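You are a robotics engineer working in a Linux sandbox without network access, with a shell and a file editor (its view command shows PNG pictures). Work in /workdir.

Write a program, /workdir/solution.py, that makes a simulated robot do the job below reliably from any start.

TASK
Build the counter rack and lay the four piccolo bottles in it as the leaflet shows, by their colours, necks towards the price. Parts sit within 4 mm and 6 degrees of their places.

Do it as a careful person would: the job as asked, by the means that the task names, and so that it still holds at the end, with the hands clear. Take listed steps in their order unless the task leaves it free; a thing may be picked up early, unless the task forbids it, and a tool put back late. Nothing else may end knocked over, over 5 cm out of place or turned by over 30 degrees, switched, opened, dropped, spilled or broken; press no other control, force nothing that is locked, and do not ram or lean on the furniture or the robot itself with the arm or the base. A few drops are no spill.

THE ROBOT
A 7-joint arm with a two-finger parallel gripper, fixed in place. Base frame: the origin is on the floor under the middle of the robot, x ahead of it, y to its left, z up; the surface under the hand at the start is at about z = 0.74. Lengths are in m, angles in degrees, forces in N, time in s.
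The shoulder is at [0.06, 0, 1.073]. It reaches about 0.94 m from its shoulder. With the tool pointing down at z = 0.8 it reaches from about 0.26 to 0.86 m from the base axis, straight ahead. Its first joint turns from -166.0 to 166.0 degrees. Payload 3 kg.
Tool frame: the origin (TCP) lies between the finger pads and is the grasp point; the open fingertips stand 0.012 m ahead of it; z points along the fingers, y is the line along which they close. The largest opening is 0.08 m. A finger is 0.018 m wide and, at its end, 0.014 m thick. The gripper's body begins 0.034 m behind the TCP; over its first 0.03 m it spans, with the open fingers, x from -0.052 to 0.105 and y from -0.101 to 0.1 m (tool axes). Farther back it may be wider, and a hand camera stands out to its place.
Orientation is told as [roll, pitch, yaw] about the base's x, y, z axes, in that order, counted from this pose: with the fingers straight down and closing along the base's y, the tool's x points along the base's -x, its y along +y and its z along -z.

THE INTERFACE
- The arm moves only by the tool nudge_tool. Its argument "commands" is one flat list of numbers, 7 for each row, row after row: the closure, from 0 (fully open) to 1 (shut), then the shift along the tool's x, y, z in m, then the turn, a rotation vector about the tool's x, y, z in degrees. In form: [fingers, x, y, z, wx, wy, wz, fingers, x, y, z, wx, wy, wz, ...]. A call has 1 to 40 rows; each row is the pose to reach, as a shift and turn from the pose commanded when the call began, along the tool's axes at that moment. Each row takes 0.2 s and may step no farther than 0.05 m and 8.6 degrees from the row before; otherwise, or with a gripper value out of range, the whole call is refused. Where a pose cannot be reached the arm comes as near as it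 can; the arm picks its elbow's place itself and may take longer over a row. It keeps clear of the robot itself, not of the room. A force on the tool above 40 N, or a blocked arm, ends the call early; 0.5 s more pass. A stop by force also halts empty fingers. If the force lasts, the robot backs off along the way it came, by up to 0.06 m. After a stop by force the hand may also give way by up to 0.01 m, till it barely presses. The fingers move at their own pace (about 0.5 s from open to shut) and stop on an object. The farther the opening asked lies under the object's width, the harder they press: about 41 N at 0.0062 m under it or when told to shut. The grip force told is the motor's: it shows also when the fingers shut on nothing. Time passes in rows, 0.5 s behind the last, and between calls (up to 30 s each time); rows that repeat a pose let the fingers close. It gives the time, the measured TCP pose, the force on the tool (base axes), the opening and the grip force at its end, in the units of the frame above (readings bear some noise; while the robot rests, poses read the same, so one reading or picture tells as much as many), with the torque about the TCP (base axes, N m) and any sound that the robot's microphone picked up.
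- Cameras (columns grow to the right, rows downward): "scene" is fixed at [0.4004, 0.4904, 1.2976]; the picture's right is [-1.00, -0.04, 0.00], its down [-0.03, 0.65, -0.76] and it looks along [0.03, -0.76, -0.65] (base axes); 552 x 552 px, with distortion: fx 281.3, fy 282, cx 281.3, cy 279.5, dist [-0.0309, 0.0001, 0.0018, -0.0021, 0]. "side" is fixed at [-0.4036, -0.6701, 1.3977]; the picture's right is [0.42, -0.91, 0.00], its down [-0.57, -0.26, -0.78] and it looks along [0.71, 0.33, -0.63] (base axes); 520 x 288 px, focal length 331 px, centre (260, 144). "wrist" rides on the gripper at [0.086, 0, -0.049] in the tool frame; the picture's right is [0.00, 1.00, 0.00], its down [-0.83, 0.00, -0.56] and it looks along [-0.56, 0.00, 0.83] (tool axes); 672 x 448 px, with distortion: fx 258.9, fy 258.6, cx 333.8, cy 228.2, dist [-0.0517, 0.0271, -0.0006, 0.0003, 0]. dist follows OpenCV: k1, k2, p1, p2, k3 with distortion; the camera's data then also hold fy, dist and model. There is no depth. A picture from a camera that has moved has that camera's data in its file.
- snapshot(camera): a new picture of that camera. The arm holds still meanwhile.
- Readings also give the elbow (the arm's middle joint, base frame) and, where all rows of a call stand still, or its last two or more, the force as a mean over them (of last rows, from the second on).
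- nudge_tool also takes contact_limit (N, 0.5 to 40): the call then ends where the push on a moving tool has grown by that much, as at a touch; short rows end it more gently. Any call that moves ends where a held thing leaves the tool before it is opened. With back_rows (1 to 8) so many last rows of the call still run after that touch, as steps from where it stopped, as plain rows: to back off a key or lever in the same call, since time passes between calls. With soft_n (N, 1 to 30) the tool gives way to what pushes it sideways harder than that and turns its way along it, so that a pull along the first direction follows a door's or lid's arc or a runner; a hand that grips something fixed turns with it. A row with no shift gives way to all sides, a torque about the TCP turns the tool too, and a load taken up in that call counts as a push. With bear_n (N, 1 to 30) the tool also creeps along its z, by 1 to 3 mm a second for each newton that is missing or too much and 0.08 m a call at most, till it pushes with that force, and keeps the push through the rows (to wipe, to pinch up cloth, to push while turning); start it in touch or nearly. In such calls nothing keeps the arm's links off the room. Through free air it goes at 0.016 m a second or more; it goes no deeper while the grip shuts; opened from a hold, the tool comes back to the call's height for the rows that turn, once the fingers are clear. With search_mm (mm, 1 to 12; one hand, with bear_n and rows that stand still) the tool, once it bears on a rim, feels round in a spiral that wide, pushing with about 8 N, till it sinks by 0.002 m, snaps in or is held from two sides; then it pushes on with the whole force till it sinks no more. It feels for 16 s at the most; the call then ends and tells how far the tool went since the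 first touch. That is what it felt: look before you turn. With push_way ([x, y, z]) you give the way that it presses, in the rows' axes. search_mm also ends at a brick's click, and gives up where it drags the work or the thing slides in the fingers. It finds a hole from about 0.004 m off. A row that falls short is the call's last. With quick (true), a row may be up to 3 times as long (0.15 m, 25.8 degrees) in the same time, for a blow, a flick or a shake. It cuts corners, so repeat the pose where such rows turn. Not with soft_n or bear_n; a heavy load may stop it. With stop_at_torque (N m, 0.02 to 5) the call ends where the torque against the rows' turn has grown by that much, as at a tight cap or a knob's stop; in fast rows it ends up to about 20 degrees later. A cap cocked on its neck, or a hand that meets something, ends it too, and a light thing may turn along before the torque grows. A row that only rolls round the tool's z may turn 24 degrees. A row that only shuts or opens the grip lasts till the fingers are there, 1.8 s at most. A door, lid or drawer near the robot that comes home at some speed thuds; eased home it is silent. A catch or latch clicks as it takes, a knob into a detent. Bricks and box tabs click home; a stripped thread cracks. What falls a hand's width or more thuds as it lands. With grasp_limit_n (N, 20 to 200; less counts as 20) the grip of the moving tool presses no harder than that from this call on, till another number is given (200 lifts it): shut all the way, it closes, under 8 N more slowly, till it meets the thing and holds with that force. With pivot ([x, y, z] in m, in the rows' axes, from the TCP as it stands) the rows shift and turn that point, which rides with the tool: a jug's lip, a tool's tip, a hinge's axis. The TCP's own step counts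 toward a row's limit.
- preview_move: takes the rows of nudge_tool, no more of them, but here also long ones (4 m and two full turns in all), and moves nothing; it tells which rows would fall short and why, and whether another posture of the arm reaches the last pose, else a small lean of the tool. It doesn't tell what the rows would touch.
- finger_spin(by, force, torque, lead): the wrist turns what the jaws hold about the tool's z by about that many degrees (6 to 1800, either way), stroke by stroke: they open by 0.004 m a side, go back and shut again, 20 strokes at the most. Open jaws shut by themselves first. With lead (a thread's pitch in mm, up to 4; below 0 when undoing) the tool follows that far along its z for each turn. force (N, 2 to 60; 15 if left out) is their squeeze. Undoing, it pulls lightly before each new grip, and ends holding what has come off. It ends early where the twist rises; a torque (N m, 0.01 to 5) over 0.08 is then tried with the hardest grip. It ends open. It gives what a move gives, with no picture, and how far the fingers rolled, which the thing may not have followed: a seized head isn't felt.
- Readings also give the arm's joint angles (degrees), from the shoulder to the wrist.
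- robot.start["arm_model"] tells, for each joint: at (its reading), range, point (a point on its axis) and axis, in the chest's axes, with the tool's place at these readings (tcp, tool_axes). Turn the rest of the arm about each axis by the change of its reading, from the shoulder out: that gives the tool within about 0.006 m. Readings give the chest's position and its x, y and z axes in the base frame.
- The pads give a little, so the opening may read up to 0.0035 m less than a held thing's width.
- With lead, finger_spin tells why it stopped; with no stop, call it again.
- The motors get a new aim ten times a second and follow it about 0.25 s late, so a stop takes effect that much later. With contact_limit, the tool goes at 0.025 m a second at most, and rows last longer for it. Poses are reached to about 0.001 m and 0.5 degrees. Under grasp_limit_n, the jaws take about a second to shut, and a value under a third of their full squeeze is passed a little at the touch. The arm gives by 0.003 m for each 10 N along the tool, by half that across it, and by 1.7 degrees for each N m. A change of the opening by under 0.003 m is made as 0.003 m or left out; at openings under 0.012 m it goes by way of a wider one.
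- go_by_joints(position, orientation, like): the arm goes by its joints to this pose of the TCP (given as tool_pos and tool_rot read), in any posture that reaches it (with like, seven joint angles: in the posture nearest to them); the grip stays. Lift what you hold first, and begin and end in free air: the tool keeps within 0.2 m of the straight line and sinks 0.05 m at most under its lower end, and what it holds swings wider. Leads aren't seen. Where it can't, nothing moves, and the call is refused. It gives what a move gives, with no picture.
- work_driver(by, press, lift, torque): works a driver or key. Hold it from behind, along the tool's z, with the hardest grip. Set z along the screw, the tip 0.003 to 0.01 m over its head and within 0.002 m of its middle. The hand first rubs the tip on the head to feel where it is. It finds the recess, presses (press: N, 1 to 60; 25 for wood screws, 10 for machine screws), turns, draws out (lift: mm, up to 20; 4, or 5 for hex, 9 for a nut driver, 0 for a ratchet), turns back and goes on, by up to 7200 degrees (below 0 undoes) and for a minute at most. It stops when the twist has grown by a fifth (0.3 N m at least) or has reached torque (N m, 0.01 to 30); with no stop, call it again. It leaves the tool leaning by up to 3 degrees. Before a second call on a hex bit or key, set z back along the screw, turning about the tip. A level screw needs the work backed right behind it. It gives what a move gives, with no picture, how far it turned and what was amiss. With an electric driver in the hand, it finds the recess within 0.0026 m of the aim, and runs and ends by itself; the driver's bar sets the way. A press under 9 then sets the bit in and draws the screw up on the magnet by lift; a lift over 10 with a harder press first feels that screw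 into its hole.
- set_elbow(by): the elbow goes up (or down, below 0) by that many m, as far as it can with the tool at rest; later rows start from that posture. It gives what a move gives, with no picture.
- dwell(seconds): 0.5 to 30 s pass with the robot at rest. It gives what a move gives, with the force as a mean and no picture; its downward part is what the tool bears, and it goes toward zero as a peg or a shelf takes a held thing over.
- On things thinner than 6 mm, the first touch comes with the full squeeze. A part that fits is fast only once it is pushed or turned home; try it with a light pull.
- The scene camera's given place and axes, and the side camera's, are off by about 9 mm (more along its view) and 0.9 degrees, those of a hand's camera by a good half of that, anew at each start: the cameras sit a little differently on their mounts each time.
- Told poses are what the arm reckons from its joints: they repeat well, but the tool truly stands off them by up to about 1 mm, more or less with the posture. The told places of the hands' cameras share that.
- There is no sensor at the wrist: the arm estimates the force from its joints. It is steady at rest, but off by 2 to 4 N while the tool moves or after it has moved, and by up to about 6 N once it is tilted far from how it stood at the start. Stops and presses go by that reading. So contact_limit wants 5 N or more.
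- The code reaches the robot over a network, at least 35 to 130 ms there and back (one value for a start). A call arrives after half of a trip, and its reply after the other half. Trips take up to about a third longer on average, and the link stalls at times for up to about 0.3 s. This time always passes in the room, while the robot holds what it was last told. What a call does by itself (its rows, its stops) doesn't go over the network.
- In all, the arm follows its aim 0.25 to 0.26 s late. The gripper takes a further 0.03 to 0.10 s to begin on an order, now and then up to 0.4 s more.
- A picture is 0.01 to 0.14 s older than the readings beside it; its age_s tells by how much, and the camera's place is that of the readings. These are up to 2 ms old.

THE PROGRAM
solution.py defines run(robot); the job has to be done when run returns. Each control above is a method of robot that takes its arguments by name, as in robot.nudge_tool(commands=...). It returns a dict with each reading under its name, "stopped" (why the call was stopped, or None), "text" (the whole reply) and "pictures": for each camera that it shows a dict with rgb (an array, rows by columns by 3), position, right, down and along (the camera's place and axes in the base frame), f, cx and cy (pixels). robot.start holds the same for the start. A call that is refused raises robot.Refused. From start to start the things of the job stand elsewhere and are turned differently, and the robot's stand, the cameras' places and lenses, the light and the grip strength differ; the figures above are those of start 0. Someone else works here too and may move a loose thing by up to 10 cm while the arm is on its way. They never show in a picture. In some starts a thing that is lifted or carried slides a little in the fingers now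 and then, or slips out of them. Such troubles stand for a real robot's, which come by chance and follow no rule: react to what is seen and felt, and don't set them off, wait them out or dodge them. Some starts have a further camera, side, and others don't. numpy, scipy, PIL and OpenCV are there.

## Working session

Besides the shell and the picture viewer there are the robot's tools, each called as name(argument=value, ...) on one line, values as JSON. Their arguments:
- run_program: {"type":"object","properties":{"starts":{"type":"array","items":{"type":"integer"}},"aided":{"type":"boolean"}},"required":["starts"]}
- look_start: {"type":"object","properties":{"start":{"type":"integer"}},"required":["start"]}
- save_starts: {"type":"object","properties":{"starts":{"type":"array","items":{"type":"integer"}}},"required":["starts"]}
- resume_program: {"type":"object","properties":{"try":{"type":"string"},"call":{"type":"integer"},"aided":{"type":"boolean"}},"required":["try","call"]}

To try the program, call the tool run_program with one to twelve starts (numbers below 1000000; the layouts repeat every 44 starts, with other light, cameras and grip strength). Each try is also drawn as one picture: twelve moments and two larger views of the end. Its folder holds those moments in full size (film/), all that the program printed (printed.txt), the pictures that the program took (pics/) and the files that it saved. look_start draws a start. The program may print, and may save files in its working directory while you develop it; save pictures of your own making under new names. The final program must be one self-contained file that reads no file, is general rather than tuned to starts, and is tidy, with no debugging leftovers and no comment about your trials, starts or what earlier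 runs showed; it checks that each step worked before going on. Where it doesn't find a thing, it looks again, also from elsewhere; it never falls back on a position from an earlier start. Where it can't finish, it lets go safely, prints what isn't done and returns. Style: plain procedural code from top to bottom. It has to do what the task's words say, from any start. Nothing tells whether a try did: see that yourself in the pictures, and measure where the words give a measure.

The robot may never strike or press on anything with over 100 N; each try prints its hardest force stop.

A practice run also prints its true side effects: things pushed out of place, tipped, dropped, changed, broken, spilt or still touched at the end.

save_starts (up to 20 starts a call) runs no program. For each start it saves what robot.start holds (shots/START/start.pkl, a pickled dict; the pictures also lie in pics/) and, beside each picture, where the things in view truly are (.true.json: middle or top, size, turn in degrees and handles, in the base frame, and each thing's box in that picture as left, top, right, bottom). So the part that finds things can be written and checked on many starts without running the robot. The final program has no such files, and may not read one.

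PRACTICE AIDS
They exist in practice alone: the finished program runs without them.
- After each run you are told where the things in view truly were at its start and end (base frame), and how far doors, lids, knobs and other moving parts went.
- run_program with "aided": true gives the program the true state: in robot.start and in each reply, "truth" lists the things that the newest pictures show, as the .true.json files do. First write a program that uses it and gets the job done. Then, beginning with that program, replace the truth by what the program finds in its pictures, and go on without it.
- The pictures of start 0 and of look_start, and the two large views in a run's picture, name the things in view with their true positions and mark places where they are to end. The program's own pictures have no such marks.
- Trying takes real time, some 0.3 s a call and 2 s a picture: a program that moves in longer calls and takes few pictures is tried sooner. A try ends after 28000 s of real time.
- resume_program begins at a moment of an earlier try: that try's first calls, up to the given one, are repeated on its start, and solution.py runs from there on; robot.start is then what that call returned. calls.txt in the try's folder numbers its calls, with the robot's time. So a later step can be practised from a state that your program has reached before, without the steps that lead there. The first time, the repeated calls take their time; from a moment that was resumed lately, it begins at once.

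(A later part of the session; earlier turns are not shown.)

```bash
cd /workdir && cat src/f_work.py
```

```text
# ---------------------------------------------------------------- taking and seating parts

def holding():
    if state.held and state.reading["grip_width"] < 0.005:
        state.held = None
    return state.held is not None


def measure_hold(view):
    """Updates where the held part sits in the hand, and tells whether the picture bears that out."""
    kind, pose = state.held.kind, view.hand @ state.held.pose
    doubt = (0.003, 0.0015, 0.003, 0.7, 2.5, 0.7)
    sagged = [shifted(pose, -UP * sag) for sag in np.arange(0, 0.035 if kind == "post" else 0.01, 0.006)]
    found = best_fit([view], kind, sagged, doubt, axes=view.hand)
    if merit(found) < -0.2:
        swung = [stepped(view.hand, (along, 0, sag, 0, turn, 0)) @ state.held.pose
                 for along in (0, -0.012, 0.012) for sag in (0, 0.012) for turn in (0, -10, 10, -20, 20, -32, 32)]
        found = max(found, best_fit([view], kind, swung, doubt, axes=view.hand), key=merit)
    if merit(found) > -0.28:
        state.held.pose = np.linalg.inv(view.hand) @ found.pose
    return merit(found) > -0.28


def approach(plan):
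    """Brings the hand before a part, following it by eye; returns the grasp, or None if the part is not there."""
    part = plan.part
    for _ in range(4):
        before = backed(squared(part) @ np.linalg.inv(plan.in_hand), 0.075)
        if is_at(before, 0.03, 15):
            arrived = move(before, contact_limit=14)
        else:
            arrived = travel(before, lowest=1.05, contact_limit=14) if state.setbacks or merit(part) < 0 else travel(before)
        if not arrived:
            state.failed.append(backed(before, -0.075))
            return None
        view = look()
        found = locate(view, part)
        twin = {"low rail": "tall rail", "tall rail": "low rail"}.get(part.kind)
        mistaken = twin and fit([view], twin, found.pose, FINE, screens_for(part)).support > found.support
        if mistaken or shows_other_colour(view, found) or merit(found) < -0.12 - 0.1 * part.stray:
            state.refuted.append(part)
            forget(part)
            return None
        settled = agrees(part.kind, part.pose, found.pose, 0.008, 4)
        if merit(found) > -0.12:
            part.pose = found.pose
        if settled:
            return squared(part) @ np.linalg.inv(plan.in_hand)
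    return None


def pick(plan):
    """Takes a part and lifts it clear; tells whether it is in the hand."""
    part, grasp = plan.part, approach(plan)
    if grasp is None:
        return False
    set_fingers(plan.opening)
    if move(backed(grasp, 0.04), exact=True, contact_limit=14) or not state.reading["stopped"]:
        move(grasp, stride=0.005, contact_limit=12)
    there = is_at(grasp, 0.009, 2.5)
    if there:
        found = best_fit([look()], part.kind, [part.pose], FINE, screens_for(part))
        there = (part.stray or merit(found) > -0.28) and agrees(part.kind, part.pose, found.pose, 0.006, 6)
    if not there or abs(set_fingers(0) - plan.width) > 0.004:
        state.failed.append(grasp)
        let_go(plan.opening)
        return False
    forget(part)
    state.held = SimpleNamespace(kind=part.kind, pose=np.linalg.inv(state.hand) @ squared(part), home=squared(part),
                                 release=plan.width + SLACK[family(part.kind)][0])
    move(shifted(state.hand, UP * 0.035), stride=0.01)
    if holding():
        measure_hold(look())
    return holding()


def let_go(opening):
    set_fingers(opening)
    state.held = None
    move(backed(state.hand, 0.075), stride=0.02)
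    set_fingers(OPEN)


def line_up(number):
    """Brings the held part just over its place; returns the pose of the hand that will seat it, or None."""
    kind, slot = STEPS[number]
    underside = apply(state.rack.pose @ slot, MODELS[kind].points)[:, 2].min()
    high = max(points_of([state.rack])[:, 2].max() - underside, 0.03) + 0.015
    rack, options, gap = state.rack.pose, seatings(number, state.held.pose), high
    for _ in range(10):
        if not options:
            return None
        above = shifted(rack @ options[0][1] @ np.linalg.inv(state.held.pose), UP * gap)
        arrived = travel(above) if gap == high else move(above, exact=True, stride=0.02)
        if not holding():
            return None
        if not arrived:
            options = options[1:] + options[:1]
            continue
        view = look()
        measure_hold(view)
        rack = locate_rack(view)
        if rack is None:
            if not find_rack_again() or not holding():
                return None
            rack, options, gap = state.rack.pose, seatings(number, state.held.pose), high
            continue
        seat = rack @ options[0][1] @ np.linalg.inv(state.held.pose)
        if gap < high and is_at(shifted(seat, UP * gap), 0.003, 1.5):
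            move(shifted(seat, UP * 0.017), exact=True)
            return seat
        gap = 0.022 if is_at(shifted(seat, UP * gap), 0.012, 6) else gap
    return None


def lower_into(seat):
    """Lowers the held part; if it catches, pushes lightly, then feels for the holes.  Tells whether it went down."""
    move(shifted(seat, -UP * 0.002), stride=0.003, contact_limit=10)
    for search in {}, {"search_mm": 3}:
        if holding() and state.hand[2, 3] - seat[2, 3] > 0.004 and family(state.held.kind) != "bottle":
            way = [float(value) for value in -state.hand[2, :3]]
            note(state.robot.nudge_tool(commands=rows_for([state.hand] * 10), bear_n=12, push_way=way, **search))
    return state.hand[2, 3] - seat[2, 3] < 0.004


def put_back():
    """Sets the held part down at its home, as a rule where it was taken from, or else on the spot."""
    home, opening = state.held.home @ np.linalg.inv(state.held.pose), state.held.release
    if travel(shifted(home, UP * 0.03), exact=True) and holding():
        lower_into(home)
    let_go(opening)


def park(plan):
    """Lays the held post in a notch of a loose rail, if that is still where it was."""
    if travel(shifted(plan.rail.pose @ plan.seat @ np.linalg.inv(state.held.pose), UP * 0.04)) and holding():
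        found = locate(look(), plan.rail)
        if merit(found) > -0.15:
            plan.rail.pose = found.pose
            state.held.home = plan.part.pose = found.pose @ plan.seat
    if holding():
        put_back()
        state.loose.append(plan.part)


def place(number):
    """Seats the held part, and tells whether it then sits as it should."""
    for _ in range(4):
        seat = line_up(number)
        if seat is None:
            break
        if lower_into(seat) and holding():
            let_go(state.held.release)
            return check_place(number, [look()])
        if not holding():
            break
        move(shifted(state.hand, UP * 0.03), stride=0.01)
    if holding():
        put_back()
    return False


# ---------------------------------------------------------------- parts that cannot be taken as they lie

def draw_clear(bottles):
    """Draws one of the bottles by its neck away from what it lies against; tells whether there was a way to try."""
    plan = min((option for bottle in bottles for option in drags(bottle)), key=lambda option: option.cost, default=None)
    grasp = approach(plan) if plan else None
    if grasp is None:
        return plan is not None
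    set_fingers(0.035)
    if move(grasp, stride=0.005, contact_limit=12) and abs(set_fingers(0) - 0.026) < 0.004:
        raised = shifted(state.hand, 0.008 * UP)
        move(raised, stride=0.004)
        move(shifted(raised, plan.shift), stride=0.005, contact_limit=12)
        plan.part.pose = shifted(plan.part.pose, state.hand[:3, 3] - raised[:3, 3])
        move(shifted(state.hand, -0.008 * UP), stride=0.002, contact_limit=8)
    let_go(0.035)
    return True


def roll_over(rail):
    """Tips a fallen rail about its edge, and tells whether there was a way to try.

    When it is half way over, the grip eases and the rear finger carries it on to its next side.
    """
    plan = next(iter(tippings(rail, rail.pose)), None)
    grasp = approach(plan) if plan else None
    if grasp is None:
        return plan is not None
    set_fingers(plan.width + 0.014)
    move(backed(grasp, 0.03), exact=True, contact_limit=14)
    move(grasp, stride=0.004, contact_limit=10)
    if is_at(grasp, 0.004, 2) and abs(set_fingers(0) - plan.width) < 0.007:
        arc = [shifted(tipped(state.hand, apply(state.hand, plan.pivot), plan.way, plan.turn * share),
                       0.001 * UP + plan.shift * share) for share in np.linspace(0, 1, 12)]
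        caught = note(state.robot.nudge_tool(commands=rows_for(arc), contact_limit=15))["stopped"]
        state.opening = state.reading["grip_width"] + 0.006
        push = [shifted(state.hand, (plan.way + 0.2 * UP) * distance) for distance in np.linspace(0.003, 0.024, 8)]
        note(state.robot.nudge_tool(commands=rows_for([state.hand] * 3 if caught else push), contact_limit=15))
    else:
        set_fingers(plan.width + 0.014)
    move(shifted(state.hand, UP * 0.06), stride=0.01)
    forget(rail)
    return True


def carry(options):
    """Takes a part to another spot in the first of the given ways, and tells whether there was one."""
    for plan in options[:1]:
        if pick(plan):
            state.held.home = plan.part.pose = plan.home
            put_back()
            state.loose.append(plan.part)
    return bool(options)


def right_rail(rail):
    """Tips a fallen rail, or first carries it to where that goes better; tells whether there was a way to try."""
    in_lane = any(np.linalg.norm(rail.pose[:2, 3] - lane[:2, 3]) < 0.025 and abs(rail.pose[:3, 0] @ lane[:3, 0]) > 0.98
                  for lane in state.lanes)
    here = min((plan.cost for plan in tippings(rail, rail.pose) if in_lane), default=np.inf)
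    return carry([plan for plan in removals(rail) if plan.cost < here - 2]) or roll_over(rail)


def rearrange(parts):
    """Tries to make room for parts that cannot be taken or seated, or to right one; tells whether there was a way to try."""
    rails = [part for part in state.loose if family(part.kind) == "rail"]
    fallen = [rail for rail in rails if rail.pose[2, 2] < 0.8]
    upright = [rail for rail in rails if rail.pose[2, 2] >= 0.8 and (fallen or rail.stray)]
    return (draw_clear([part for part in parts if family(part.kind) == "bottle"])
            or any(carry(clearings(rail, state.lanes[-1:] if fallen else state.lanes)) for rail in upright)
            or any(map(right_rail, fallen)))


# ---------------------------------------------------------------- the job

def find_everything():
    """Finds the plinth and the loose parts, and tells whether the work can begin."""
    bearings = sorted((45, 0, -45), key=lambda bearing: abs(bearing - azimuth(state.hand[:3, 3])))
    sweeps = [(0.55, bearings), (0.42, bearings), (0.5, (-22, 22, 70, -70)), (0.66, bearings), (0.47, bearings)]
    if not any(find_rack([reach * level(bearing) for bearing in sweep]) and calibrate_on_rack() for reach, sweep in sweeps):
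        return False
    survey()
    note_board()
    return True


def best_plan(parts, numbers, brush):
    options = plans(parts, numbers, brush)
    options += [option for part in parts if part.kind == "post" for option in parkings(part, brush)]
    return min(options, key=lambda option: option.cost, default=None)


def build():
    """Works through the steps; after a setback it takes stock again and goes on from what it sees."""
    while state.setbacks < 40 and (next_steps() or inspect_rack() and next_steps()):
        numbers = next_steps()
        parts = [part for part in state.loose if part.kind == STEPS[numbers[0]][0]]
        plan = best_plan(parts, numbers, 0.001)
        if not plan and not rearrange(parts):
            plan = best_plan(parts, numbers, 0.005)
        if plan and pick(plan):
            if plan.number is None:
                park(plan)
            elif place(plan.number):
                continue
        state.setbacks += 1 if plan else 4
        spot = state.hand[:3, 3]
        rise_to(0.95)
        set_fingers(OPEN)
        if np.linalg.norm((spot - state.rack.pose[:3, 3])[:2]) < 0.22 or not plan:
            inspect_rack()
        if next_steps():
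            survey(spot, aside=(0, 8, -8)[state.setbacks % 3])


def run(robot):
    state.robot = robot
    state.opening = OPEN                # the opening that the fingers are told to keep
    state.mount = np.zeros(6)           # how far the hand camera is off its told place
    state.rack = None                   # the plinth with all that sits on it
    state.placed = {}                   # kind and pose on the plinth, by the number of the step
    state.held = None                   # the part in the hand, with its pose there
    state.loose = []                    # the parts that are still to be fitted
    state.holders = np.zeros((0, 3))    # points on the holders that the posts come in
    state.lanes = []                    # places for a rail on the board that the parts come on
    state.refuted = []                  # sightings that a closer look did not bear out
    state.failed = []                   # grasps that did not work
    state.setbacks = 0
    note(robot.start)
    state.lens = np.linalg.inv(state.hand) @ told_pose(robot.start["pictures"]["wrist"])
    update_rack_model()

    try:
        rise_to(1.08)
        if find_everything():
            build()
        else:
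            print("The plinth was not found.")
    except robot.Refused as refusal:
        print("A move was refused:", refusal)
        if holding():
            put_back()
    rise_to(1.05)
    for number, (kind, _) in enumerate(STEPS):
        if number not in state.placed:
            print(f"Not done: step {number + 1}, a {kind}.")
```

```bash
cd /workdir && cat src/d_world.py
```

```text
# ---------------------------------------------------------------- where things are

# The leaflet's steps in their order, in the plinth's frame: its price is on the side towards -y.
STEPS = [
    ("green bottle", make_pose((-0.04, 0.004, 0.056), roll=90)),
    ("pink bottle", make_pose((0.04, 0.004, 0.056), roll=90)),
    *[("post", make_pose((x, y, 0.067))) for y in (0.057, -0.057) for x in (-0.1, 0.1)],
    ("low rail", make_pose((0, 0.057, 0.096))),
    ("tall rail", make_pose((0, -0.057, 0.096))),
    ("pink bottle", make_pose((-0.04, 0.004, 0.136), roll=90)),
    ("green bottle", make_pose((0.04, 0.004, 0.136), roll=90)),
]
# For each step, the later steps whose parts lie on top of its part.
COVERED_BY = [(6, 7), (6, 7), (6,), (6,), (7,), (7,), (8, 9), (8, 9), (), ()]

# How a part may lie, as (height over the table, roll, turn after which it looks the same); first as it is laid out.
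RESTS = {
    "bottle": [(0.031, 90, 360), (0.06, 90, 360), (0.14, 90, 360)],
    "post": [(0.06, 0, 5), (0.016, 90, 180), (0.04, 90, 180), (0.085, 90, 180)],
    "rail": [(0.006, 0, 180), (0.018, 92, 360), (0.037, 180, 180), (0.096, 0, 180)],
}
# The share of a part's outline that a picture bears out when it is in plain view.
CLEAR_MATCH = {"bottle": 0.46, "post": 0.57, "rail": 0.59, "rack": 0.55}
# How far a pose may be off before a fit, along and about x, y and z.
ROUGH = (0.006, 0.006, 0.006, 3, 3, 3)
FINE = (0.003, 0.003, 0.002, 1, 1, 2)


def family(kind):
    return kind.split()[-1]


def merit(found):
    """Above 0 where a fit is borne out as well as that of a part in plain view."""
    return found.support - CLEAR_MATCH[family(found.kind)]


def misfit(kind, pose, other):
    """The distance and the angle between two poses of a part, leaving out turns that do not change it."""
    angles = [angle_between(pose[:3, 2], other[:3, 2])]
    if kind == "post":
        angles = [min(angles[0], 180 - angles[0])]
    if family(kind) == "rail":
        angles.append(90 - abs(90 - angle_between(pose[:3, 0], other[:3, 0])))
    return np.linalg.norm(pose[:3, 3] - other[:3, 3]), max(angles)


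def agrees(kind, pose, other, distance, angle):
    return np.all(np.less(misfit(kind, pose, other), (distance, angle)))


def rack_parts():
    """The parts that belong to the rack by now, its two fixed rails included."""
    fixed = [("low rail", make_pose((0, 0.057, 0.016))), ("tall rail", make_pose((0, -0.057, 0.016)))]
    return [SimpleNamespace(kind=kind, pose=state.rack.pose @ pose) for kind, pose in fixed + list(state.placed.values())]


def update_rack_model():
    MODELS["rack"] = model(*PLINTH, *[moved(MODELS[kind].solid, pose) for kind, pose in state.placed.values()])


def screens_for(part=None):
    """The faces of everything known that may hide a part."""
    held = [SimpleNamespace(kind=state.held.kind, pose=state.hand @ state.held.pose)] if state.held else []
    return faces_of([thing for thing in [state.rack] + state.loose + held if thing and thing is not part])


def look_down_on(point, distance=0.42):
    """A picture from above; the hand stays within easy reach for it."""
    bearing = heading(point)
    target = level(bearing) * np.clip(np.hypot(*point[:2]), 0.4, 0.66) + UP * TABLE
    travel(viewpoint(target, distance, bearing, 20))
    return look()


def in_plain_view(view, part):
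    """Whether most of a part lies inside the picture and is not hidden by the rack."""
    points = points_of([part])[::8]
    if in_picture(view, project(view, points)).mean() < 0.8:
        return False
    return part.kind == "rack" or hidden(camera(view)[:3, 3], points, *faces_of([state.rack])).mean() < 0.4


def colours_of(view, part):
    """How much of each colour the picture shows at a part's probe points."""
    return read_maps(view, apply(part.pose, MODELS[part.kind].probes)).mean(1)


def shows_colour(view, part):
    return not MODELS[part.kind].colour or colours_of(view, part)[MODELS[part.kind].colour] > 0.55


def shows_other_colour(view, part):
    if family(part.kind) != "bottle":
        return False
    colours = colours_of(view, part)
    return colours[[GREEN, PINK]].max() > colours[MODELS[part.kind].colour] + 0.15


def sightings(view, kind, rest, count):
    """Fits of a part at its likeliest places in a picture."""
    height, roll, turn = rest
    found = []
    poses = (pose for _, pose in candidates(view, kind, make_pose(UP * (TABLE + height), roll), range(0, turn, 5)))
    for pose in islice((pose for pose in poses if in_plain_view(view, SimpleNamespace(kind=kind, pose=pose))), count):
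        seen = fit([view], kind, pose, ROUGH)
        if seen.extent > 28 and in_plain_view(view, seen) and shows_colour(view, seen):
            found.append(seen)
    return found


def darkest_poses(place, views):
    """Poses of a post near a place, however it leans, in which it would cover dark pixels in all the pictures."""
    ends = np.array([[place, place]])
    for spread in 0.022, 0.009, 0.005, 0.003:
        ends = np.resize(ends, (len(SCATTER), 2, 3)) + spread * SCATTER.reshape(-1, 2, 3)
        middles, axes = ends.mean(1), unit(ends[:, 1] - ends[:, 0])
        probes = middles[:, None] + axes[:, None] * np.linspace(-0.04, 0.04, 11)[:, None]
        darkness = np.min([read_maps(view, probes)[DARK] for view in views], 0).mean(1)
        ends = probes[np.argsort(-darkness)[:20]][:, [0, -1]]
    return [make_pose((a + b) / 2, 0, angle_between(UP, b - a), heading(b - a)) for a, b in ends[::4]]


def triangulate(found, view, views):
    """Fits a sighting to all pictures that show it, trying other depths and slopes; gives it if they bear it out."""
    eye, length = view.told[:3, 3], found.pose[:3, 0 if family(found.kind) == "rail" else 2]
    others = [other for other in views if np.linalg.norm(other.told[:3, 3] - eye) > 0.07 and in_plain_view(other, found)]
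    others.sort(key=lambda other: abs(np.linalg.norm(other.told[:3, 3] - eye) - 0.25))
    if merit(found) < -0.2 or not others or np.hypot(*found.pose[:2, 3]) > REACH:
        return []
    sight, starts = unit(found.pose[:3, 3] - eye), []
    for depth, slope in product((0, -0.012, 0.012, -0.025, 0.025), (0, -10, 10, -20, 20)):
        turn = found.pose[:3, :3].T @ unit(np.cross(sight, length)) * slope
        starts.append(stepped(shifted(found.pose, sight * depth), np.r_[0, 0, 0, turn]))
    if found.kind == "post":
        starts = starts[:15] + darkest_poses(found.pose[:3, 3], [view] + others[:3])
    found = best_fit([view, others[0]], found.kind, starts, ROUGH)
    found = best_fit([view] + others[:2], found.kind, [found.pose], ROUGH)
    found.stray = True
    return [found] if merit(found) > -0.105 and points_of([found])[:, 2].min() > TABLE - 0.006 else []


def find_rack(spots):
    """Looks for the rack over one spot after another, and tells whether it was found."""
    for spot in spots:
        view = look_down_on(spot)
        seen = sightings(view, "rack", (0, 0, 360), 4)
        seen += [fit([view], "rack", found.pose @ make_pose(yaw=180), ROUGH) for found in seen]
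        if seen and max(map(merit, seen)) > -0.05:
            state.rack = max(seen, key=merit)
            return True
    return False


def fit_plinth(view, pose):
    """Fits the plinth in a picture of a camera that may still be a centimetre or two off its told place."""
    found = best_fit([view], "rack", [pose], FINE)
    starts = [shifted(pose, (x, y, 0)) for x, y in product((0, -0.014, 0.014), repeat=2)]
    return found if merit(found) > 0.05 else max(found, best_fit([view], "rack", starts, ROUGH), key=merit)


def calibrate_on_rack():
    """Looks at the plinth from several sides to learn its place, which way it faces, and how the camera is mounted."""
    middle, views = state.rack.pose[:3, 3] + 0.03 * UP, []
    for aside, turn, pitch in (0.12, 0, 18), (-0.12, 0, 12), (0, -70, 5), (0, 110, 20):
        travel(viewpoint(middle + aside * level(azimuth(middle) + 90), 0.27, azimuth(middle) + turn, pitch))
        views.append(look())
    ways = [[fit_plinth(view, state.rack.pose @ make_pose(yaw=turn)) for view in views] for turn in (0, 180)]
    fits = max(ways, key=lambda way: sum(map(merit, way)))
    for _ in range(3):
        good = [(view, found) for view, found in zip(views, fits) if merit(found) > -0.1]
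        if len(good) < 2:
            return False
        state.rack.pose = calibrate(*zip(*good))
        fits = [fit_plinth(view, state.rack.pose) for view in views]
    return len(good) == len(views) and np.mean(list(map(merit, fits))) > 0


def locate_rack(view):
    """The rack's pose as a close picture shows it, or None if it does not stand where it did."""
    found = best_fit([view], "rack", [state.rack.pose], (0.003, 0.003, 0.001, 0.3, 0.3, 1), screens_for(state.rack))
    if found.extent < 60:
        return state.rack.pose
    if merit(found) < -0.2:
        return None
    state.rack.pose = make_pose([*found.pose[:2, 3], TABLE], yaw=heading(found.pose[:, 0]))
    return found.pose


def find_rack_again():
    return find_rack([apply(make_pose(yaw=turn), state.rack.pose[:3, 3]) for turn in (0, 15, -15)])


def locate(view, part):
    """Fits a known part in a close picture; a bottle is also tried shifted, as its label can pass for its end."""
    shifts = (0, -0.018, 0.018) if family(part.kind) == "bottle" else (0,)
    starts = [part.pose @ make_pose(UP * shift) for shift in shifts]
    return best_fit([view], part.kind, starts, (0.005, 0.005, 0.003, 1.5, 1.5, 3), screens_for(part))


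def forget(part):
    state.loose = [other for other in state.loose if other is not part]


def overlaps(a, b, share=0.5):
    gaps = np.linalg.norm(points_of([a])[::16, None] - points_of([b])[::16], axis=2)
    return np.mean(gaps.min(1) < 0.008) > share


def clashes(a, b):
    """Whether two parts cannot both lie where they were seen."""
    if family(a.kind) == family(b.kind) == "bottle":
        cores = [apply(part.pose, np.linspace(-0.08, 0, 9)[:, None] * UP) for part in (a, b)]
        return np.linalg.norm(cores[0][:, None] - cores[1], axis=2).min() < 0.035
    return overlaps(a, b)


def belief(found):
    doubts = sum(agrees(found.kind, found.pose, other.pose, 0.012, 8) for other in state.refuted)
    return merit(found) + 0.06 * (found.stray - doubts)


def settle(seen):
    """Takes the best sightings that leave each other room as the loose parts; returns the kinds still in doubt."""
    state.loose, missing = [], [kind for number, (kind, _) in enumerate(STEPS) if number not in state.placed]
    for found in sorted(seen, key=belief, reverse=True):
        if found.kind not in missing or belief(found) <= -0.1:
            continue
        if not any(clashes(found, other) for other in state.loose + rack_parts()):
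            state.loose.append(found)
            missing.remove(found.kind)
    return set(missing + [found.kind for found in state.loose if belief(found) < 0])


def survey(first=None, aside=0):
    """Looks over the table, round a given point first, till every part that is still to be fitted has been found.

    Parts are first sought as they are laid out, then, from three pictures on, as strays that lie in any other way.
    """
    bearing = heading(state.rack.pose[:3, 3]) + aside
    usual = min(np.hypot(*state.rack.pose[:2, 3]) + 0.09, 0.6)
    spots = [] if first is None else [apply(make_pose(yaw=turn), first) for turn in (0, 14, -14)]
    spots += [reach * level(bearing + turn) for reach, turn in
              ((usual, 28), (usual, -28), (usual, 0), (0.7, -20), (0.7, 20), (0.5, 50), (0.4, 0), (0.5, -50))]
    views, seen, known, searched = [], [], list(state.loose), set()
    for spot in spots:
        views.append(look_down_on(spot))
        for part in [part for part in known if in_plain_view(views[-1], part)]:
            known = [other for other in known if other is not part]
            seen.append(best_fit(views[-1:], part.kind, [part.pose], FINE))
            seen[-1].stray = part.stray
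        for stage, number in np.ndindex(5 if len(views) > 2 else 1, len(views)):
            for kind in settle(seen + known):
                if stage <= len(RESTS[family(kind)]) and (stage, number, kind) not in searched:
                    searched.add((stage, number, kind))
                    rest = RESTS[family(kind)][max(stage - 1, 0)]
                    for found in sightings(views[number], kind, rest, 9 if kind == "post" else 6):
                        if stage == 0:
                            seen.append(found)
                        elif not any(overlaps(found, other) for other in state.loose if belief(other) > 0):
                            seen += triangulate(found, views[number], views)
        if not settle(seen + known) or len(views) > 4 and len(state.loose) + len(state.placed) == len(STEPS):
            return


def note_board():
    """Works out from the parts, as they are laid out, where the posts' holders stand and the board stretches beside them."""
    row = np.array([[*part.pose[:2, 3], TABLE] for part in state.loose if part.kind == "post"])
    rails = [part for part in state.loose if family(part.kind) == "rail"]
    state.holders = np.concatenate([state.holders] + [HOLDER + place for place in row])
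    if len(row) == 4 and rails:
        board = make_pose(row.mean(0), yaw=heading(np.linalg.svd(row - row.mean(0))[2][0]))
        side = np.sign(apply(np.linalg.inv(board), points_of(rails))[:, 1].mean())
        state.lanes = [board @ make_pose((0, side * aside, 0.009)) for aside in np.linspace(0.05, 0.23, 13)]


def check_place(number, views):
    """Notes whether the part of a step sits in its place; one that lies beside its place is noted as loose."""
    kind, slot = STEPS[number]
    state.placed.pop(number, None)
    update_rack_model()
    state.loose = [part for part in state.loose if not agrees(kind, part.pose, state.rack.pose @ slot, 0.012, 10)]
    beside = []
    for view in views:
        found = locate(view, SimpleNamespace(kind=kind, pose=state.rack.pose @ slot))
        if merit(found) < -0.15 or found.extent < 25 or shows_other_colour(view, found):
            continue
        state.loose.append(found)
        rack = locate_rack(view)
        forget(found)
        if rack is not None and agrees(kind, found.pose, rack @ slot, 0.003, 4):
            state.placed[number] = kind, np.linalg.inv(rack) @ found.pose
            update_rack_model()
            return True
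        beside = [found]
    state.loose += beside
    return False


def next_steps():
    """The places that may be filled now: the first open one, or any open socket, the farthest first."""
    numbers = [number for number in range(len(STEPS)) if number not in state.placed]
    if not numbers or STEPS[numbers[0]][0] != "post":
        return numbers[:1]
    return sorted((number for number in numbers if STEPS[number][0] == "post"),
                  key=lambda number: -np.hypot(*(state.rack.pose @ STEPS[number][1])[:2, 3]))


def inspect_rack():
    """Looks at the rack from two sides and checks every part on it that the hand could still take off."""
    for _ in range(2):
        middle, views = state.rack.pose[:3, 3] + 0.08 * UP, []
        for aside in 0.07, -0.07:
            travel(viewpoint(middle + aside * level(azimuth(middle) + 90), 0.24, azimuth(middle), 12))
            views.append(look())
        if any(locate_rack(view) is not None for view in views):
            uncovered = [number for number in state.placed if not set(COVERED_BY[number]) & set(state.placed)]
            for number in uncovered + next_steps():
                check_place(number, views)
            return True
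        if not find_rack_again():
            break
    return False
```

```bash
cd /workdir && cat src/a_models.py; cat tmp/t4.py; cat tmp/devhook.py; cat tmp/restore.py; cat tmp/stop.py; cat build.sh
```

```text
"""Builds the counter rack and lays the four piccolo bottles in it, as the leaflet shows.

Every part has a small solid model.  The hand camera is calibrated on the plinth, and the models are fitted to the
edges in its pictures: before each grasp, while a part is held, and after it is let go.
Lengths are in m and angles in degrees; a pose is a 4 x 4 matrix in the base frame.
"""
from itertools import islice, product
from types import SimpleNamespace

import cv2
import numpy as np
from scipy.optimize import least_squares
from scipy.spatial import KDTree
from scipy.spatial.transform import Rotation

TABLE = 0.74
UP = np.array([0.0, 0.0, 1.0])
FINGERS_DOWN = np.diag([-1.0, 1.0, -1.0, 1.0])

# What is known of the robot and the table; run() sets it up.
state = SimpleNamespace()


# ---------------------------------------------------------------- poses

def make_pose(position=(0, 0, 0), roll=0.0, pitch=0.0, yaw=0.0):
    pose = np.eye(4)
    pose[:3, :3] = Rotation.from_euler("xyz", [roll, pitch, yaw], degrees=True).as_matrix()
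    pose[:3, 3] = position
    return pose


def shifted(pose, shift):
    return make_pose(shift) @ pose


def stepped(pose, step):
    """The pose after a small shift and turn (rotation vector) along its own axes."""
    change = make_pose(step[:3])
    change[:3, :3] = Rotation.from_rotvec(step[3:], degrees=True).as_matrix()
    return pose @ change


def step_between(start, end):
    change = np.linalg.inv(start) @ end
    return np.r_[change[:3, 3], Rotation.from_matrix(change[:3, :3]).as_rotvec(degrees=True)]


def apply(pose, points):
    return np.asarray(points) @ pose[:3, :3].T + pose[:3, 3]


def unit(vectors):
    return vectors / np.maximum(np.linalg.norm(vectors, axis=-1, keepdims=True), 1e-12)


def heading(vector):
    return np.degrees(np.arctan2(vector[1], vector[0]))


def level(angle):
    return np.array([np.cos(np.radians(angle)), np.sin(np.radians(angle)), 0.0 * angle])


def wrap(angle):
    return (angle + 180) % 360 - 180


def angle_between(a, b):
    return np.degrees(np.arccos(np.clip(unit(a) @ unit(b), -1, 1)))


# ---------------------------------------------------------------- models of the parts (drawn in mm)

def loft(loops, marked=(), blank=()):
    """The solid through a row of polygons: its faces, and points on its edges with the normals on either side.

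    Loops in `marked` are borders between colours; the bands after the loops in `blank` show no clear outline.
    """
    loops = np.array(loops, float) / 1000
    ahead = np.roll(loops, -1, 1)
    faces = np.stack([loops[:-1], ahead[:-1], ahead[1:], loops[1:]], 2)
    normals = unit(np.cross(faces[:, :, 2] - faces[:, :, 0], faces[:, :, 3] - faces[:, :, 1]))
    edges = []
    for i, k in np.ndindex(normals.shape[:2]):
        sides = [(loops[i, k], loops[i + 1, k], normals[i, k - 1], False, i not in blank)]
        if i > 0:
            sides.append((loops[i, k], ahead[i, k], normals[i - 1, k], i in marked, True))
        for a, b, other, border, clear in sides:
            length = np.linalg.norm(b - a)
            count = max(1, round(length / 0.003))
            crease = border or other @ normals[i, k] < 0.85
            for j in range(count if length > 1e-5 else 0):
                edges.append(np.r_[a + (b - a) * (j + 0.5) / count, (b - a) / count, normals[i, k], other, crease, clear])
    return faces.reshape(-1, 4, 3), np.array(edges)


def turned(profile, at=(0, 0, 0), **marks):
    """A solid of revolution about z, from (height, radius) pairs."""
    angles = np.arange(28) * 2 * np.pi / 28
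    return loft([np.c_[r * np.cos(angles), r * np.sin(angles), np.full(28, z)] + at for z, r in profile], **marks)


def bar(profile, width, at=(0, 0, 0)):
    """A solid along x that stands on z = 0, from (x, height) pairs."""
    profile = [(profile[0][0], 0), *profile, (profile[-1][0], 0)]
    half = width / 2
    return loft([np.add([(x, -half, 0), (x, half, 0), (x, half, z), (x, -half, z)], at) for x, z in profile])


def cradle(profile, at=(0, 0, 0)):
    """A rail with two notches and an eye at each end."""
    eye = [(0, 10), (0, 13), (22, 13), (22, 7.5), (19.8, 5.3), (2.2, 5.3), (0, 7.5), (0, 10)]
    body = bar([(-x, z) for x, z in profile[::-1]] + profile, 18, at)
    return [body] + [turned(eye, np.add(at, (x, 0, 0))) for x in (-100, 100)]


def moved(solid, pose):
    faces, edges = solid
    vectors = edges[:, 3:12] @ np.kron(np.eye(3), pose[:3, :3].T)
    return apply(pose, faces), np.c_[apply(pose, edges[:, :3]), vectors, edges[:, 12:]]


def model(*solids, colour=None, probes=()):
    """A part made of solids, which shows its colour at the probe points."""
    faces, edges = (np.concatenate(part) for part in zip(*solids))
    return SimpleNamespace(solid=(faces, edges), faces=faces, points=edges[:, :3], spans=edges[:, 3:6],
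                           left=edges[:, 6:9], right=edges[:, 9:12], crease=edges[:, 12] > 0, clear=edges[:, 13] > 0,
                           colour=colour, probes=np.array(probes) / 1000)


DARK, GREEN, PINK = 8, 9, 10  # the colour layers of feature_maps
LOW_RAIL = [(12, 26), (34.5, 12), (45.5, 12), (68, 26), (72, 26), (81, 21), (91, 21)]
TALL_RAIL = [(23.5, 38), (35, 26), (45, 26), (56.5, 38), (60.5, 38), (80, 21), (91, 21)]
BOTTLE = turned([(-98, 0), (-98, 23), (-95, 26), (-77, 26), (-20, 26), (-3, 26), (10, 23.5), (26, 17.5), (39, 13),
                 (78, 13), (80, 14.5), (94, 14.5), (98, 11.5), (98, 0)], marked=[7], blank=[3])
BOTTLE_PROBES = [(0, 0, z) for z in (-94, -90, -86, -10, 5, 20, 45, 70, 86, 92)]
POST = turned([(-43, 0), (-43, 3.2), (-40.5, 4.8), (-30, 4.8), (-30, 8.5), (-28.5, 10), (28.5, 10), (30, 8.5), (30, 4.8),
               (40.5, 4.8), (43, 3.2), (43, 0)])
PLINTH = [bar([(-122, 16), (122, 16)], 154), *cradle(LOW_RAIL, (0, 57, 16)), *cradle(TALL_RAIL, (0, -57, 16))]
MODELS = {
    "rack": model(*PLINTH),
    "post": model(POST, colour=DARK, probes=[(0, 0, z) for z in (-24, -12, 0, 12, 24)]),
    "low rail": model(*cradle(LOW_RAIL)),
    "tall rail": model(*cradle(TALL_RAIL)),
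    "green bottle": model(BOTTLE, colour=GREEN, probes=BOTTLE_PROBES),
    "pink bottle": model(BOTTLE, colour=PINK, probes=BOTTLE_PROBES),
}
HOLDER = turned([(12, 14), (28, 14), (28, 6)])[1][:, :3]
FINGER = model(loft([[(-x, y0, z), (x, y0, z), (x, y1, z), (-x, y1, z)] for z, x, y0, y1 in
                     [(-50, 0, 10, 38), (-50, 13, 10, 38), (-30, 13, 10, 36),
                      (-10, 11, -1, 17), (13, 10, -1, 14), (13, 0, -1, 14)]]))
from off import *
import re
def wrist_angles(hand):
    along=hand[:3,2]; wrist=hand[:3,3]-0.207*along; side=0.088*level(azimuth(wrist))
    for _ in range(3):
        reach=wrist-side-SHOULDER; d=np.clip(np.linalg.norm(reach),0.15,0.715)
        slope=np.arcsin(unit(reach)[2])-np.arccos((d*d+0.3928**2-0.3266**2)/(2*d*0.3928))-0.2116
        forearm=np.cos(slope)*level(heading(reach))+np.sin(slope)*UP
        side=0.088*unit(forearm-along*(forearm@along))
    return heading(side@hand[:3,:3]*[-1,-1,0]),angle_between(forearm,along)
rows=[]
for f in glob.glob('runs/0[4-6]*/log.txt'):
    for m in re.finditer(r'\[(-?[\d.]+), (-?[\d.]+), (-?[\d.]+)\] \[(-?[\d.]+), (-?[\d.]+), (-?[\d.]+)\] F .* q \[([^]]*)\]',open(f).read()):
        rows.append([float(x) for x in m.groups()[:6]]+[float(x) for x in m.group(7).split(',')])
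A=np.array(rows); A=A[::3]; out=[]
for r in A:
    H=make_pose(r[:3],*r[3:6])@FINGERS_DOWN; t,b=wrist_angles(H)
    out.append((angle_between(H[:3,2],-UP),wrap(t+r[12]),wrap(r[5]-azimuth(r[:3])+r[12]),b,r[11],r[8],t,wrap(-t+r[12])))
O=np.array(out)
for lo,hi in((0,10),(10,25),(25,40),(40,75)):
    s=(O[:,0]>=lo)&(O[:,0]<hi); p=lambda x:np.percentile(abs(x),[50,90,99]).round()
    print(lo,hi,s.sum(),'new',p(O[s,1]),'neg',p(O[s,7]),'old',p(O[s,2]),'q6',p(O[s,4]+O[s,3]-101),np.median(O[s,4]+O[s,3]))
for rot in([1.2,-50.2,7.2],[0.8,-50.6,2.1],[0,-50,-10],[0,-50,-30]): print(rot,wrist_angles(make_pose((.235,.374,.94),*rot)@FINGERS_DOWN),wrist_angles(make_pose((.235,.374,.83),*rot)@FINGERS_DOWN))
print(wrist_angles(make_pose((.57,.193,.774),0,39.4,-117.9)@FINGERS_DOWN))


import pickle as _pickle, time as _time
_log=open('log.txt','w',buffering=1); _dev=SimpleNamespace(seen=[],n=0,truth=None,calls=0,depth=0)
np.set_printoptions(suppress=True,linewidth=250,precision=2)
def log(*a): print(' '*_dev.depth,*a,file=_log)
def _ps(p): return f"({' '.join(f'{x*1000:.1f}' for x in p[:3,3])} | {' '.join(f'{x:.1f}' for x in Rotation.from_matrix(p[:3,:3]).as_euler('xyz',degrees=True))})"
def _s(x):
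    if isinstance(x,np.ndarray): return _ps(x) if x.shape==(4,4) else str(x)
    if isinstance(x,SimpleNamespace):
        if hasattr(x,'light'): return 'view'
        if not hasattr(x,'kind') and not hasattr(x,'number'): return 'opt'
        if hasattr(x,'number'): return f'plan {x.cost:.1f} #{x.number} o{x.opening} {_s(x.part)} inhand{_ps(x.in_hand)}'
        return f"{x.kind}{_ps(x.pose)}"+(f' m{merit(x):+.2f}/{x.extent:.0f}' +'s'*getattr(x,'stray',0) if hasattr(x,'support') else '')
    if isinstance(x,(list,tuple)): return '['+', '.join(_s(y) for y in x[:3])+(f' ..{len(x)}]' if len(x)>3 else ']')
    return str(x)
class _Spy:
    def __init__(s,r): s.r=r; s.start=r.start; s.Refused=r.Refused
    def __getattr__(s,name):
        def call(**kw):
            _dev.calls+=1
            r=getattr(s.r,name)(**kw)
            if r.get('truth'): _dev.truth=r['truth']
            if name=='snapshot' and r.get('truth'): _watch(r['truth'])
            if name=='snapshot':
                _dev.n+=1
                d={'pictures':r['pictures'],'truth':r.get('truth'),'lens':state.lens,'mount':state.mount,'last':{k:v for k,v in state.reading.items() if k not in('pictures','arm_model')},
                   'state':{k:getattr(state,k,None) for k in('rack','held','placed','loose','refuted','failed','holders','lanes')}}
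                _pickle.dump(d,open(f'{_dev.n:03d}.pkl','wb')); log(f'[{_dev.calls}] pic',_dev.n)
            elif name=='preview_move': log(f'[{_dev.calls}] preview',r['text'])
            else:
                extra=[l for l in r['text'].split('\n') if l.split(':')[0] not in r and not l.startswith('stops so')]
                log(f'[{_dev.calls}] t',r['t'],len(kw.get('commands',[]))//7,{k:v for k,v in kw.items() if k!='commands'} or '',r['tool_pos'],r['tool_rot'],'F',r['wrist_force'],'w',r['grip_width'],'q',[round(q) for q in r['joint angles']],('STOP '+r['stopped']) if r['stopped'] else '',extra or '')
            return r
        return call
def _trace(name,enter=True,after=None):
    f=globals().get(name)
    if f is None: return
    def g(*a,**k):
        if enter: log('>',name,*[_s(x) for x in a])
        _dev.depth+=1; t=_time.process_time()
        try: r=f(*a,**k)
        finally: _dev.depth-=1
        log('<',name,_s(r),f'cpu{_time.process_time()-t:.1f}' if enter else '',after(a,r) if after else '')
        return r
    globals()[name]=g
def _hold(a,r): return _ps(state.held.pose)
for _n in ('find_rack','pick','place','put_back','park','lower_into','roll_over','carry','right_rail','draw_clear','inspect_rack','check_place'): _trace(_n)
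_trace('calibrate_on_rack',after=lambda a,r:(state.mount*[1e3,1e3,1e3,1,1,1],_ps(state.rack.pose)))
_trace('survey',after=lambda a,r:''.join('\n      '+_s(x) for x in state.loose))
for _n in ('best_fit','best_plan','line_up'): _trace(_n,False)
_trace('measure_hold',False,_hold)
_run=run
def run(robot):
    _dev.seen+=robot.start.get('truth') or []
    try: _run(_Spy(robot))
    finally:
        for n,(k,p) in sorted(state.placed.items()): log('placed',n,k,_ps(p))
        print('placed',len(state.placed),'pics',_dev.n,'cpu',round(_time.process_time()),_verdict())
def _verdict():
    T=_dev.truth or []; P=[t for t in T if 'plinth' in t['name']]
    if not P: return ''
    R=np.linalg.inv(make_pose(np.array(P[0]['centre'])-[0,0,.027],yaw=P[0]['yaw'])); out=[]
    for k,p in STEPS:
        c=p[:3,3]+UP*{'low rail':.013,'tall rail':.019}.get(k,0)
        out.append(min([np.linalg.norm(apply(R,t['centre'])-c) for t in T if family(k) in t['name']]+[.099]))
    return 'err '+' '.join(f'{e*1000:.0f}' for e in out)
def _watch(T):
    for t in T:
        if not any(k in t['name'] for k in('rack','cradle','piccolo','parts board','leaflet')): continue
        same=[o for o in _dev.seen if o['name']==t['name']]
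        d=min([np.linalg.norm(np.subtract(o['centre'],t['centre'])) for o in same]+[9])
        if d>.003 and np.linalg.norm(state.hand[:3,3]-t['centre'])>(.045 if state.held else 0): log('TRUTH',t['name'],t['centre'],t['yaw'],t['tilt'],f'{d*1000:.0f}')
        if d>.003: _dev.seen.append(t)


_find=find_everything
def find_everything():
    import glob
    d=_pickle.loads(bytes.fromhex(RESTORE)); state.mount,state.lens=d['mount'],d['lens']
    for k,x in d['state'].items(): setattr(state,k,x)
    state.holders=state.holders if getattr(state,'holders',None) is not None else np.zeros((0,3)); state.failed=[]; state.refuted=[]; state.opening=min(state.reading['grip_width'],OPEN)
    state.lanes=[shifted(l,UP*(0.749-l[2,3])) for l in state.lanes]; update_rack_model(); survey(); return True
_run2=run
def run(robot):
    robot.start.setdefault('pictures',{})['wrist']=robot.snapshot(camera='wrist')['pictures']['wrist']; _run2(robot)

_place=place
def place(n):
    r=_place(n)
    if not r and state.setbacks>=1: raise state.robot.Refused("stop")
    return r

#!/bin/bash
# build.sh [dev files...]: with no arguments builds the clean solution.py
cd /workdir; cat src/[a-y]_*.py "$@" > solution.py; python -m pyflakes solution.py 2>/dev/null; python -c "import ast;ast.parse(open('solution.py').read())"; wc -l solution.py
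```

```bash
cd /workdir && export OMP_NUM_THREADS=1 && cat tmp/off.py | head -30; python tmp/t4.py; cat tmp/t3.py; grep -n "force\|stop" runs/067_start459/calls.txt | head; head -5 runs/067_start459/calls.txt
```

```text
import sys; sys.path.insert(0,'/workdir/tmp')
from h import *
import json
def lp(d,n,opening=.08):
    f=glob.glob(f'{d}/pics/{n:03d}_wrist.png')[0]; pic=json.load(open(f[:-4]+'.json')); pic['rgb']=cv2.imread(f)[:,:,::-1].copy()
    for k in('position','right','down','along'): pic[k]=np.array(pic[k])
    H=hand_from(pic); state.lens=np.linalg.inv(H)@told_pose(pic); v=make_view(pic,H,opening); v.rgb=pic['rgb']; return v
def setup(d,x,y,yaw,calib,nplaced):
    state.placed={}; state.loose=[]; state.held=None; state.mount=np.zeros(6); update_rack_model()
    state.rack=SimpleNamespace(kind='rack',pose=make_pose((x,y,TABLE),yaw=yaw))
    views=[lp(d,n) for n in calib]
    for _ in range(3):
        fits=[fit_plinth(v,state.rack.pose) for v in views]; state.rack.pose=calibrate(views,fits)
    state.placed={i:STEPS[i] for i in range(nplaced)}; update_rack_model()
0 10 5727 new [ 5. 16. 31.] neg [ 49. 145. 176.] old [ 5. 17. 32.] q6 [27. 57. 79.] 75.50296016834814
10 25 1610 new [ 3.  9. 35.] neg [ 14. 142. 177.] old [ 3. 18. 55.] q6 [ 57. 100. 115.] 152.95316872117542
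25 40 126 new [  8. 134. 157.] neg [ 81. 141. 162.] old [ 26.  98. 169.] q6 [ 63. 111. 135.] 65.2801493642219
40 75 333 new [  5.  21. 141.] neg [ 40. 103. 142.] old [ 61. 164. 164.] q6 [ 36.  92. 122.] 75.6890678227036
[1.2, -50.2, 7.2] (np.float64(-137.53356717085975), np.float64(46.31484144641183)) (np.float64(-159.83032894135334), np.float64(46.03826756330584))
[0.8, -50.6, 2.1] (np.float64(-138.15079341830906), np.float64(50.62628865679405)) (np.float64(-158.77753714189973), np.float64(48.3758040513424))
[0, -50, -10] (np.float64(-139.26307149511868), np.float64(58.60948849261757)) (np.float64(-156.20894295861783), np.float64(52.55177490756358))
[0, -50, -30] (np.float64(-144.2615527168063), np.float64(70.04256418845918)) (np.float64(-156.04687060611337), np.float64(60.63247331010139))
(np.float64(-30.868703359698312), np.float64(27.41162507624613))
from off import *
d='runs/067_start460'
setup(d,.347,.368,-35,(6,8,11,15),0); print(state.rack.pose[:3,3],state.mount)
state.placed={i:STEPS[i] for i in (0,1,2,3,5)}
for i in (2,3,4,5): print(i,(state.rack.pose@STEPS[i][1])[:3,3])
P=lambda k,p:SimpleNamespace(kind=k,pose=p,support=.7,extent=100,stray=False)
posts=[P('post',make_pose((x,y,.798))) for x,y in((.587,.282),(.636,.247),(.685,.213),(.734,.178))]
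rails=[P('low rail',make_pose((.621,.2,.749),yaw=150)),P('tall rail',make_pose((.57,.085,.749),yaw=151))]
state.loose=posts+rails; state.holders=np.zeros((0,3)); note_board()
st=dict(rack=state.rack,held=None,placed=state.placed,loose=rails,refuted=[],failed=[],holders=state.holders,lanes=state.lanes)
open('/workdir/tmp/rest_data.py','w').write('\nRESTORE="'+pickle.dumps(dict(mount=state.mount,lens=state.lens,state=st)).hex()+'"\n')
1 1.0 s nudge_tool
2 3.1 s nudge_tool
3 3.1 s snapshot
4 7.6 s nudge_tool
5 7.6 s snapshot
```

```bash
cd /workdir && grep -n "put_back\|line_up\|best_plan\|> pick\|> place" runs/068_start460/log.txt | cut -c1-220 | head -30; n=$(grep -n "> put_back" runs/068_start460/log.txt | tail -1 | cut -d: -f1); sed -n "$((n-6)),$((n+14))p" runs/068_start460/log.txt | cut -c1-330
```

```text
41: < best_plan plan 17.1 #4 o0.036000000000000004 post(583.8 218.5 771.9 | 90.0 0.0 151.6) m+0.06/109s inhand(18.2 0.0 17.2 | -50.0 -0.0 -90.0)  
42: > pick plan 17.1 #4 o0.036000000000000004 post(583.8 218.5 771.9 | 90.0 0.0 151.6) m+0.06/109s inhand(18.2 0.0 17.2 | -50.0 -0.0 -90.0)
61: > place 4
124:  < line_up None  
125:  > put_back
136:  < put_back None cpu0.0 
190: < best_plan plan 17.0 #4 o0.036000000000000004 post(583.4 218.9 773.3 | 90.0 0.4 151.3) m+0.06/150s inhand(22.9 0.0 19.4 | -50.0 -0.0 -90.0)  
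191: > pick plan 17.0 #4 o0.036000000000000004 post(583.4 218.9 773.3 | 90.0 0.4 151.3) m+0.06/150s inhand(22.9 0.0 19.4 | -50.0 -0.0 -90.0)
209: > place 4
272:  < line_up None  
273:  > put_back
282:  < put_back None cpu0.0 
   [168] t 670.6 3  [0.2377, 0.3738, 0.944] [2.0, -50.5, -2.5] F [2.2, 0.6, 1.2] w 0.0189 q [5, -33, 75, 158, -41, 27, 118]  
   [169] t 671.3 3  [0.2377, 0.3738, 0.944] [2.0, -50.5, -2.5] F [2.2, 0.8, 1.2] w 0.0189 q [5, -33, 75, 158, -41, 27, 118]  
   [170] t 672.1 3  [0.2377, 0.3738, 0.944] [2.0, -50.5, -2.5] F [2.2, 0.8, 1.1] w 0.0189 q [5, -33, 75, 158, -41, 27, 118]  
   [171] t 672.9 3  [0.2377, 0.3738, 0.944] [2.0, -50.5, -2.5] F [2.2, 0.7, 1.1] w 0.0189 q [5, -33, 75, 158, -41, 27, 118]  
   [172] t 673.6 3  [0.2377, 0.3738, 0.944] [2.0, -50.5, -2.5] F [2.2, 0.7, 1.1] w 0.0189 q [5, -33, 75, 158, -41, 27, 118]  
  < line_up None  
  > put_back
   [173] t 674.8 22  [0.2609, 0.3606, 0.9443] [2.3, -44.3, 14.0] F [1.4, 1.6, 1.8] w 0.0189 q [0, -37, 68, 166, -45, 1, 102]  
   [174] t 675.6 22  [0.2608, 0.3606, 0.9443] [2.3, -44.3, 13.9] F [1.2, 1.6, 1.9] w 0.0189 q [0, -37, 68, 166, -45, 1, 102]  
   [175] t 676.3 22  [0.2608, 0.3605, 0.9443] [2.3, -44.3, 13.9] F [1.2, 1.6, 1.9] w 0.0189 q [0, -37, 68, 166, -45, 1, 102]  
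   [176] t 677.7 3  [0.2608, 0.3606, 0.9443] [2.3, -44.3, 13.9] F [1.2, 1.6, 2.1] w 0.0359 q [0, -37, 68, 166, -45, 1, 102]  
   [177] t 678.5 5  [0.2608, 0.3605, 0.9443] [2.3, -44.3, 13.9] F [1.2, 1.7, 2.0] w 0.0359 q [0, -37, 68, 166, -45, 1, 102]  
   [178] t 679.2 5  [0.2608, 0.3606, 0.9443] [2.3, -44.3, 13.9] F [1.1, 1.5, 2.1] w 0.0359 q [0, -37, 68, 166, -45, 1, 102]  
   [179] t 680.0 5  [0.2608, 0.3605, 0.9443] [2.3, -44.3, 13.9] F [1.2, 1.6, 2.1] w 0.0359 q [0, -37, 68, 166, -45, 1, 102]  
   [180] t 681.9 3  [0.2608, 0.3605, 0.9443] [2.3, -44.3, 13.9] F [1.3, 1.5, 2.1] w 0.08 q [0, -37, 68, 166, -45, 1, 102]  
  < put_back None cpu0.0 
 < place False cpu0.3 
 [181] t 683.2 4  [0.2604, 0.3603, 1.0497] [2.3, -44.0, 14.2] F [1.3, 1.4, 1.1] w 0.08 q [33, -39, 34, 164, -33, 22, 80]  
 placed 0 green bottle (-40.0 4.0 56.0 | 90.0 0.0 0.0)
 placed 1 pink bottle (40.0 4.0 56.0 | 90.0 0.0 0.0)
 placed 2 post (-100.0 57.0 67.0 | 0.0 0.0 0.0)
```

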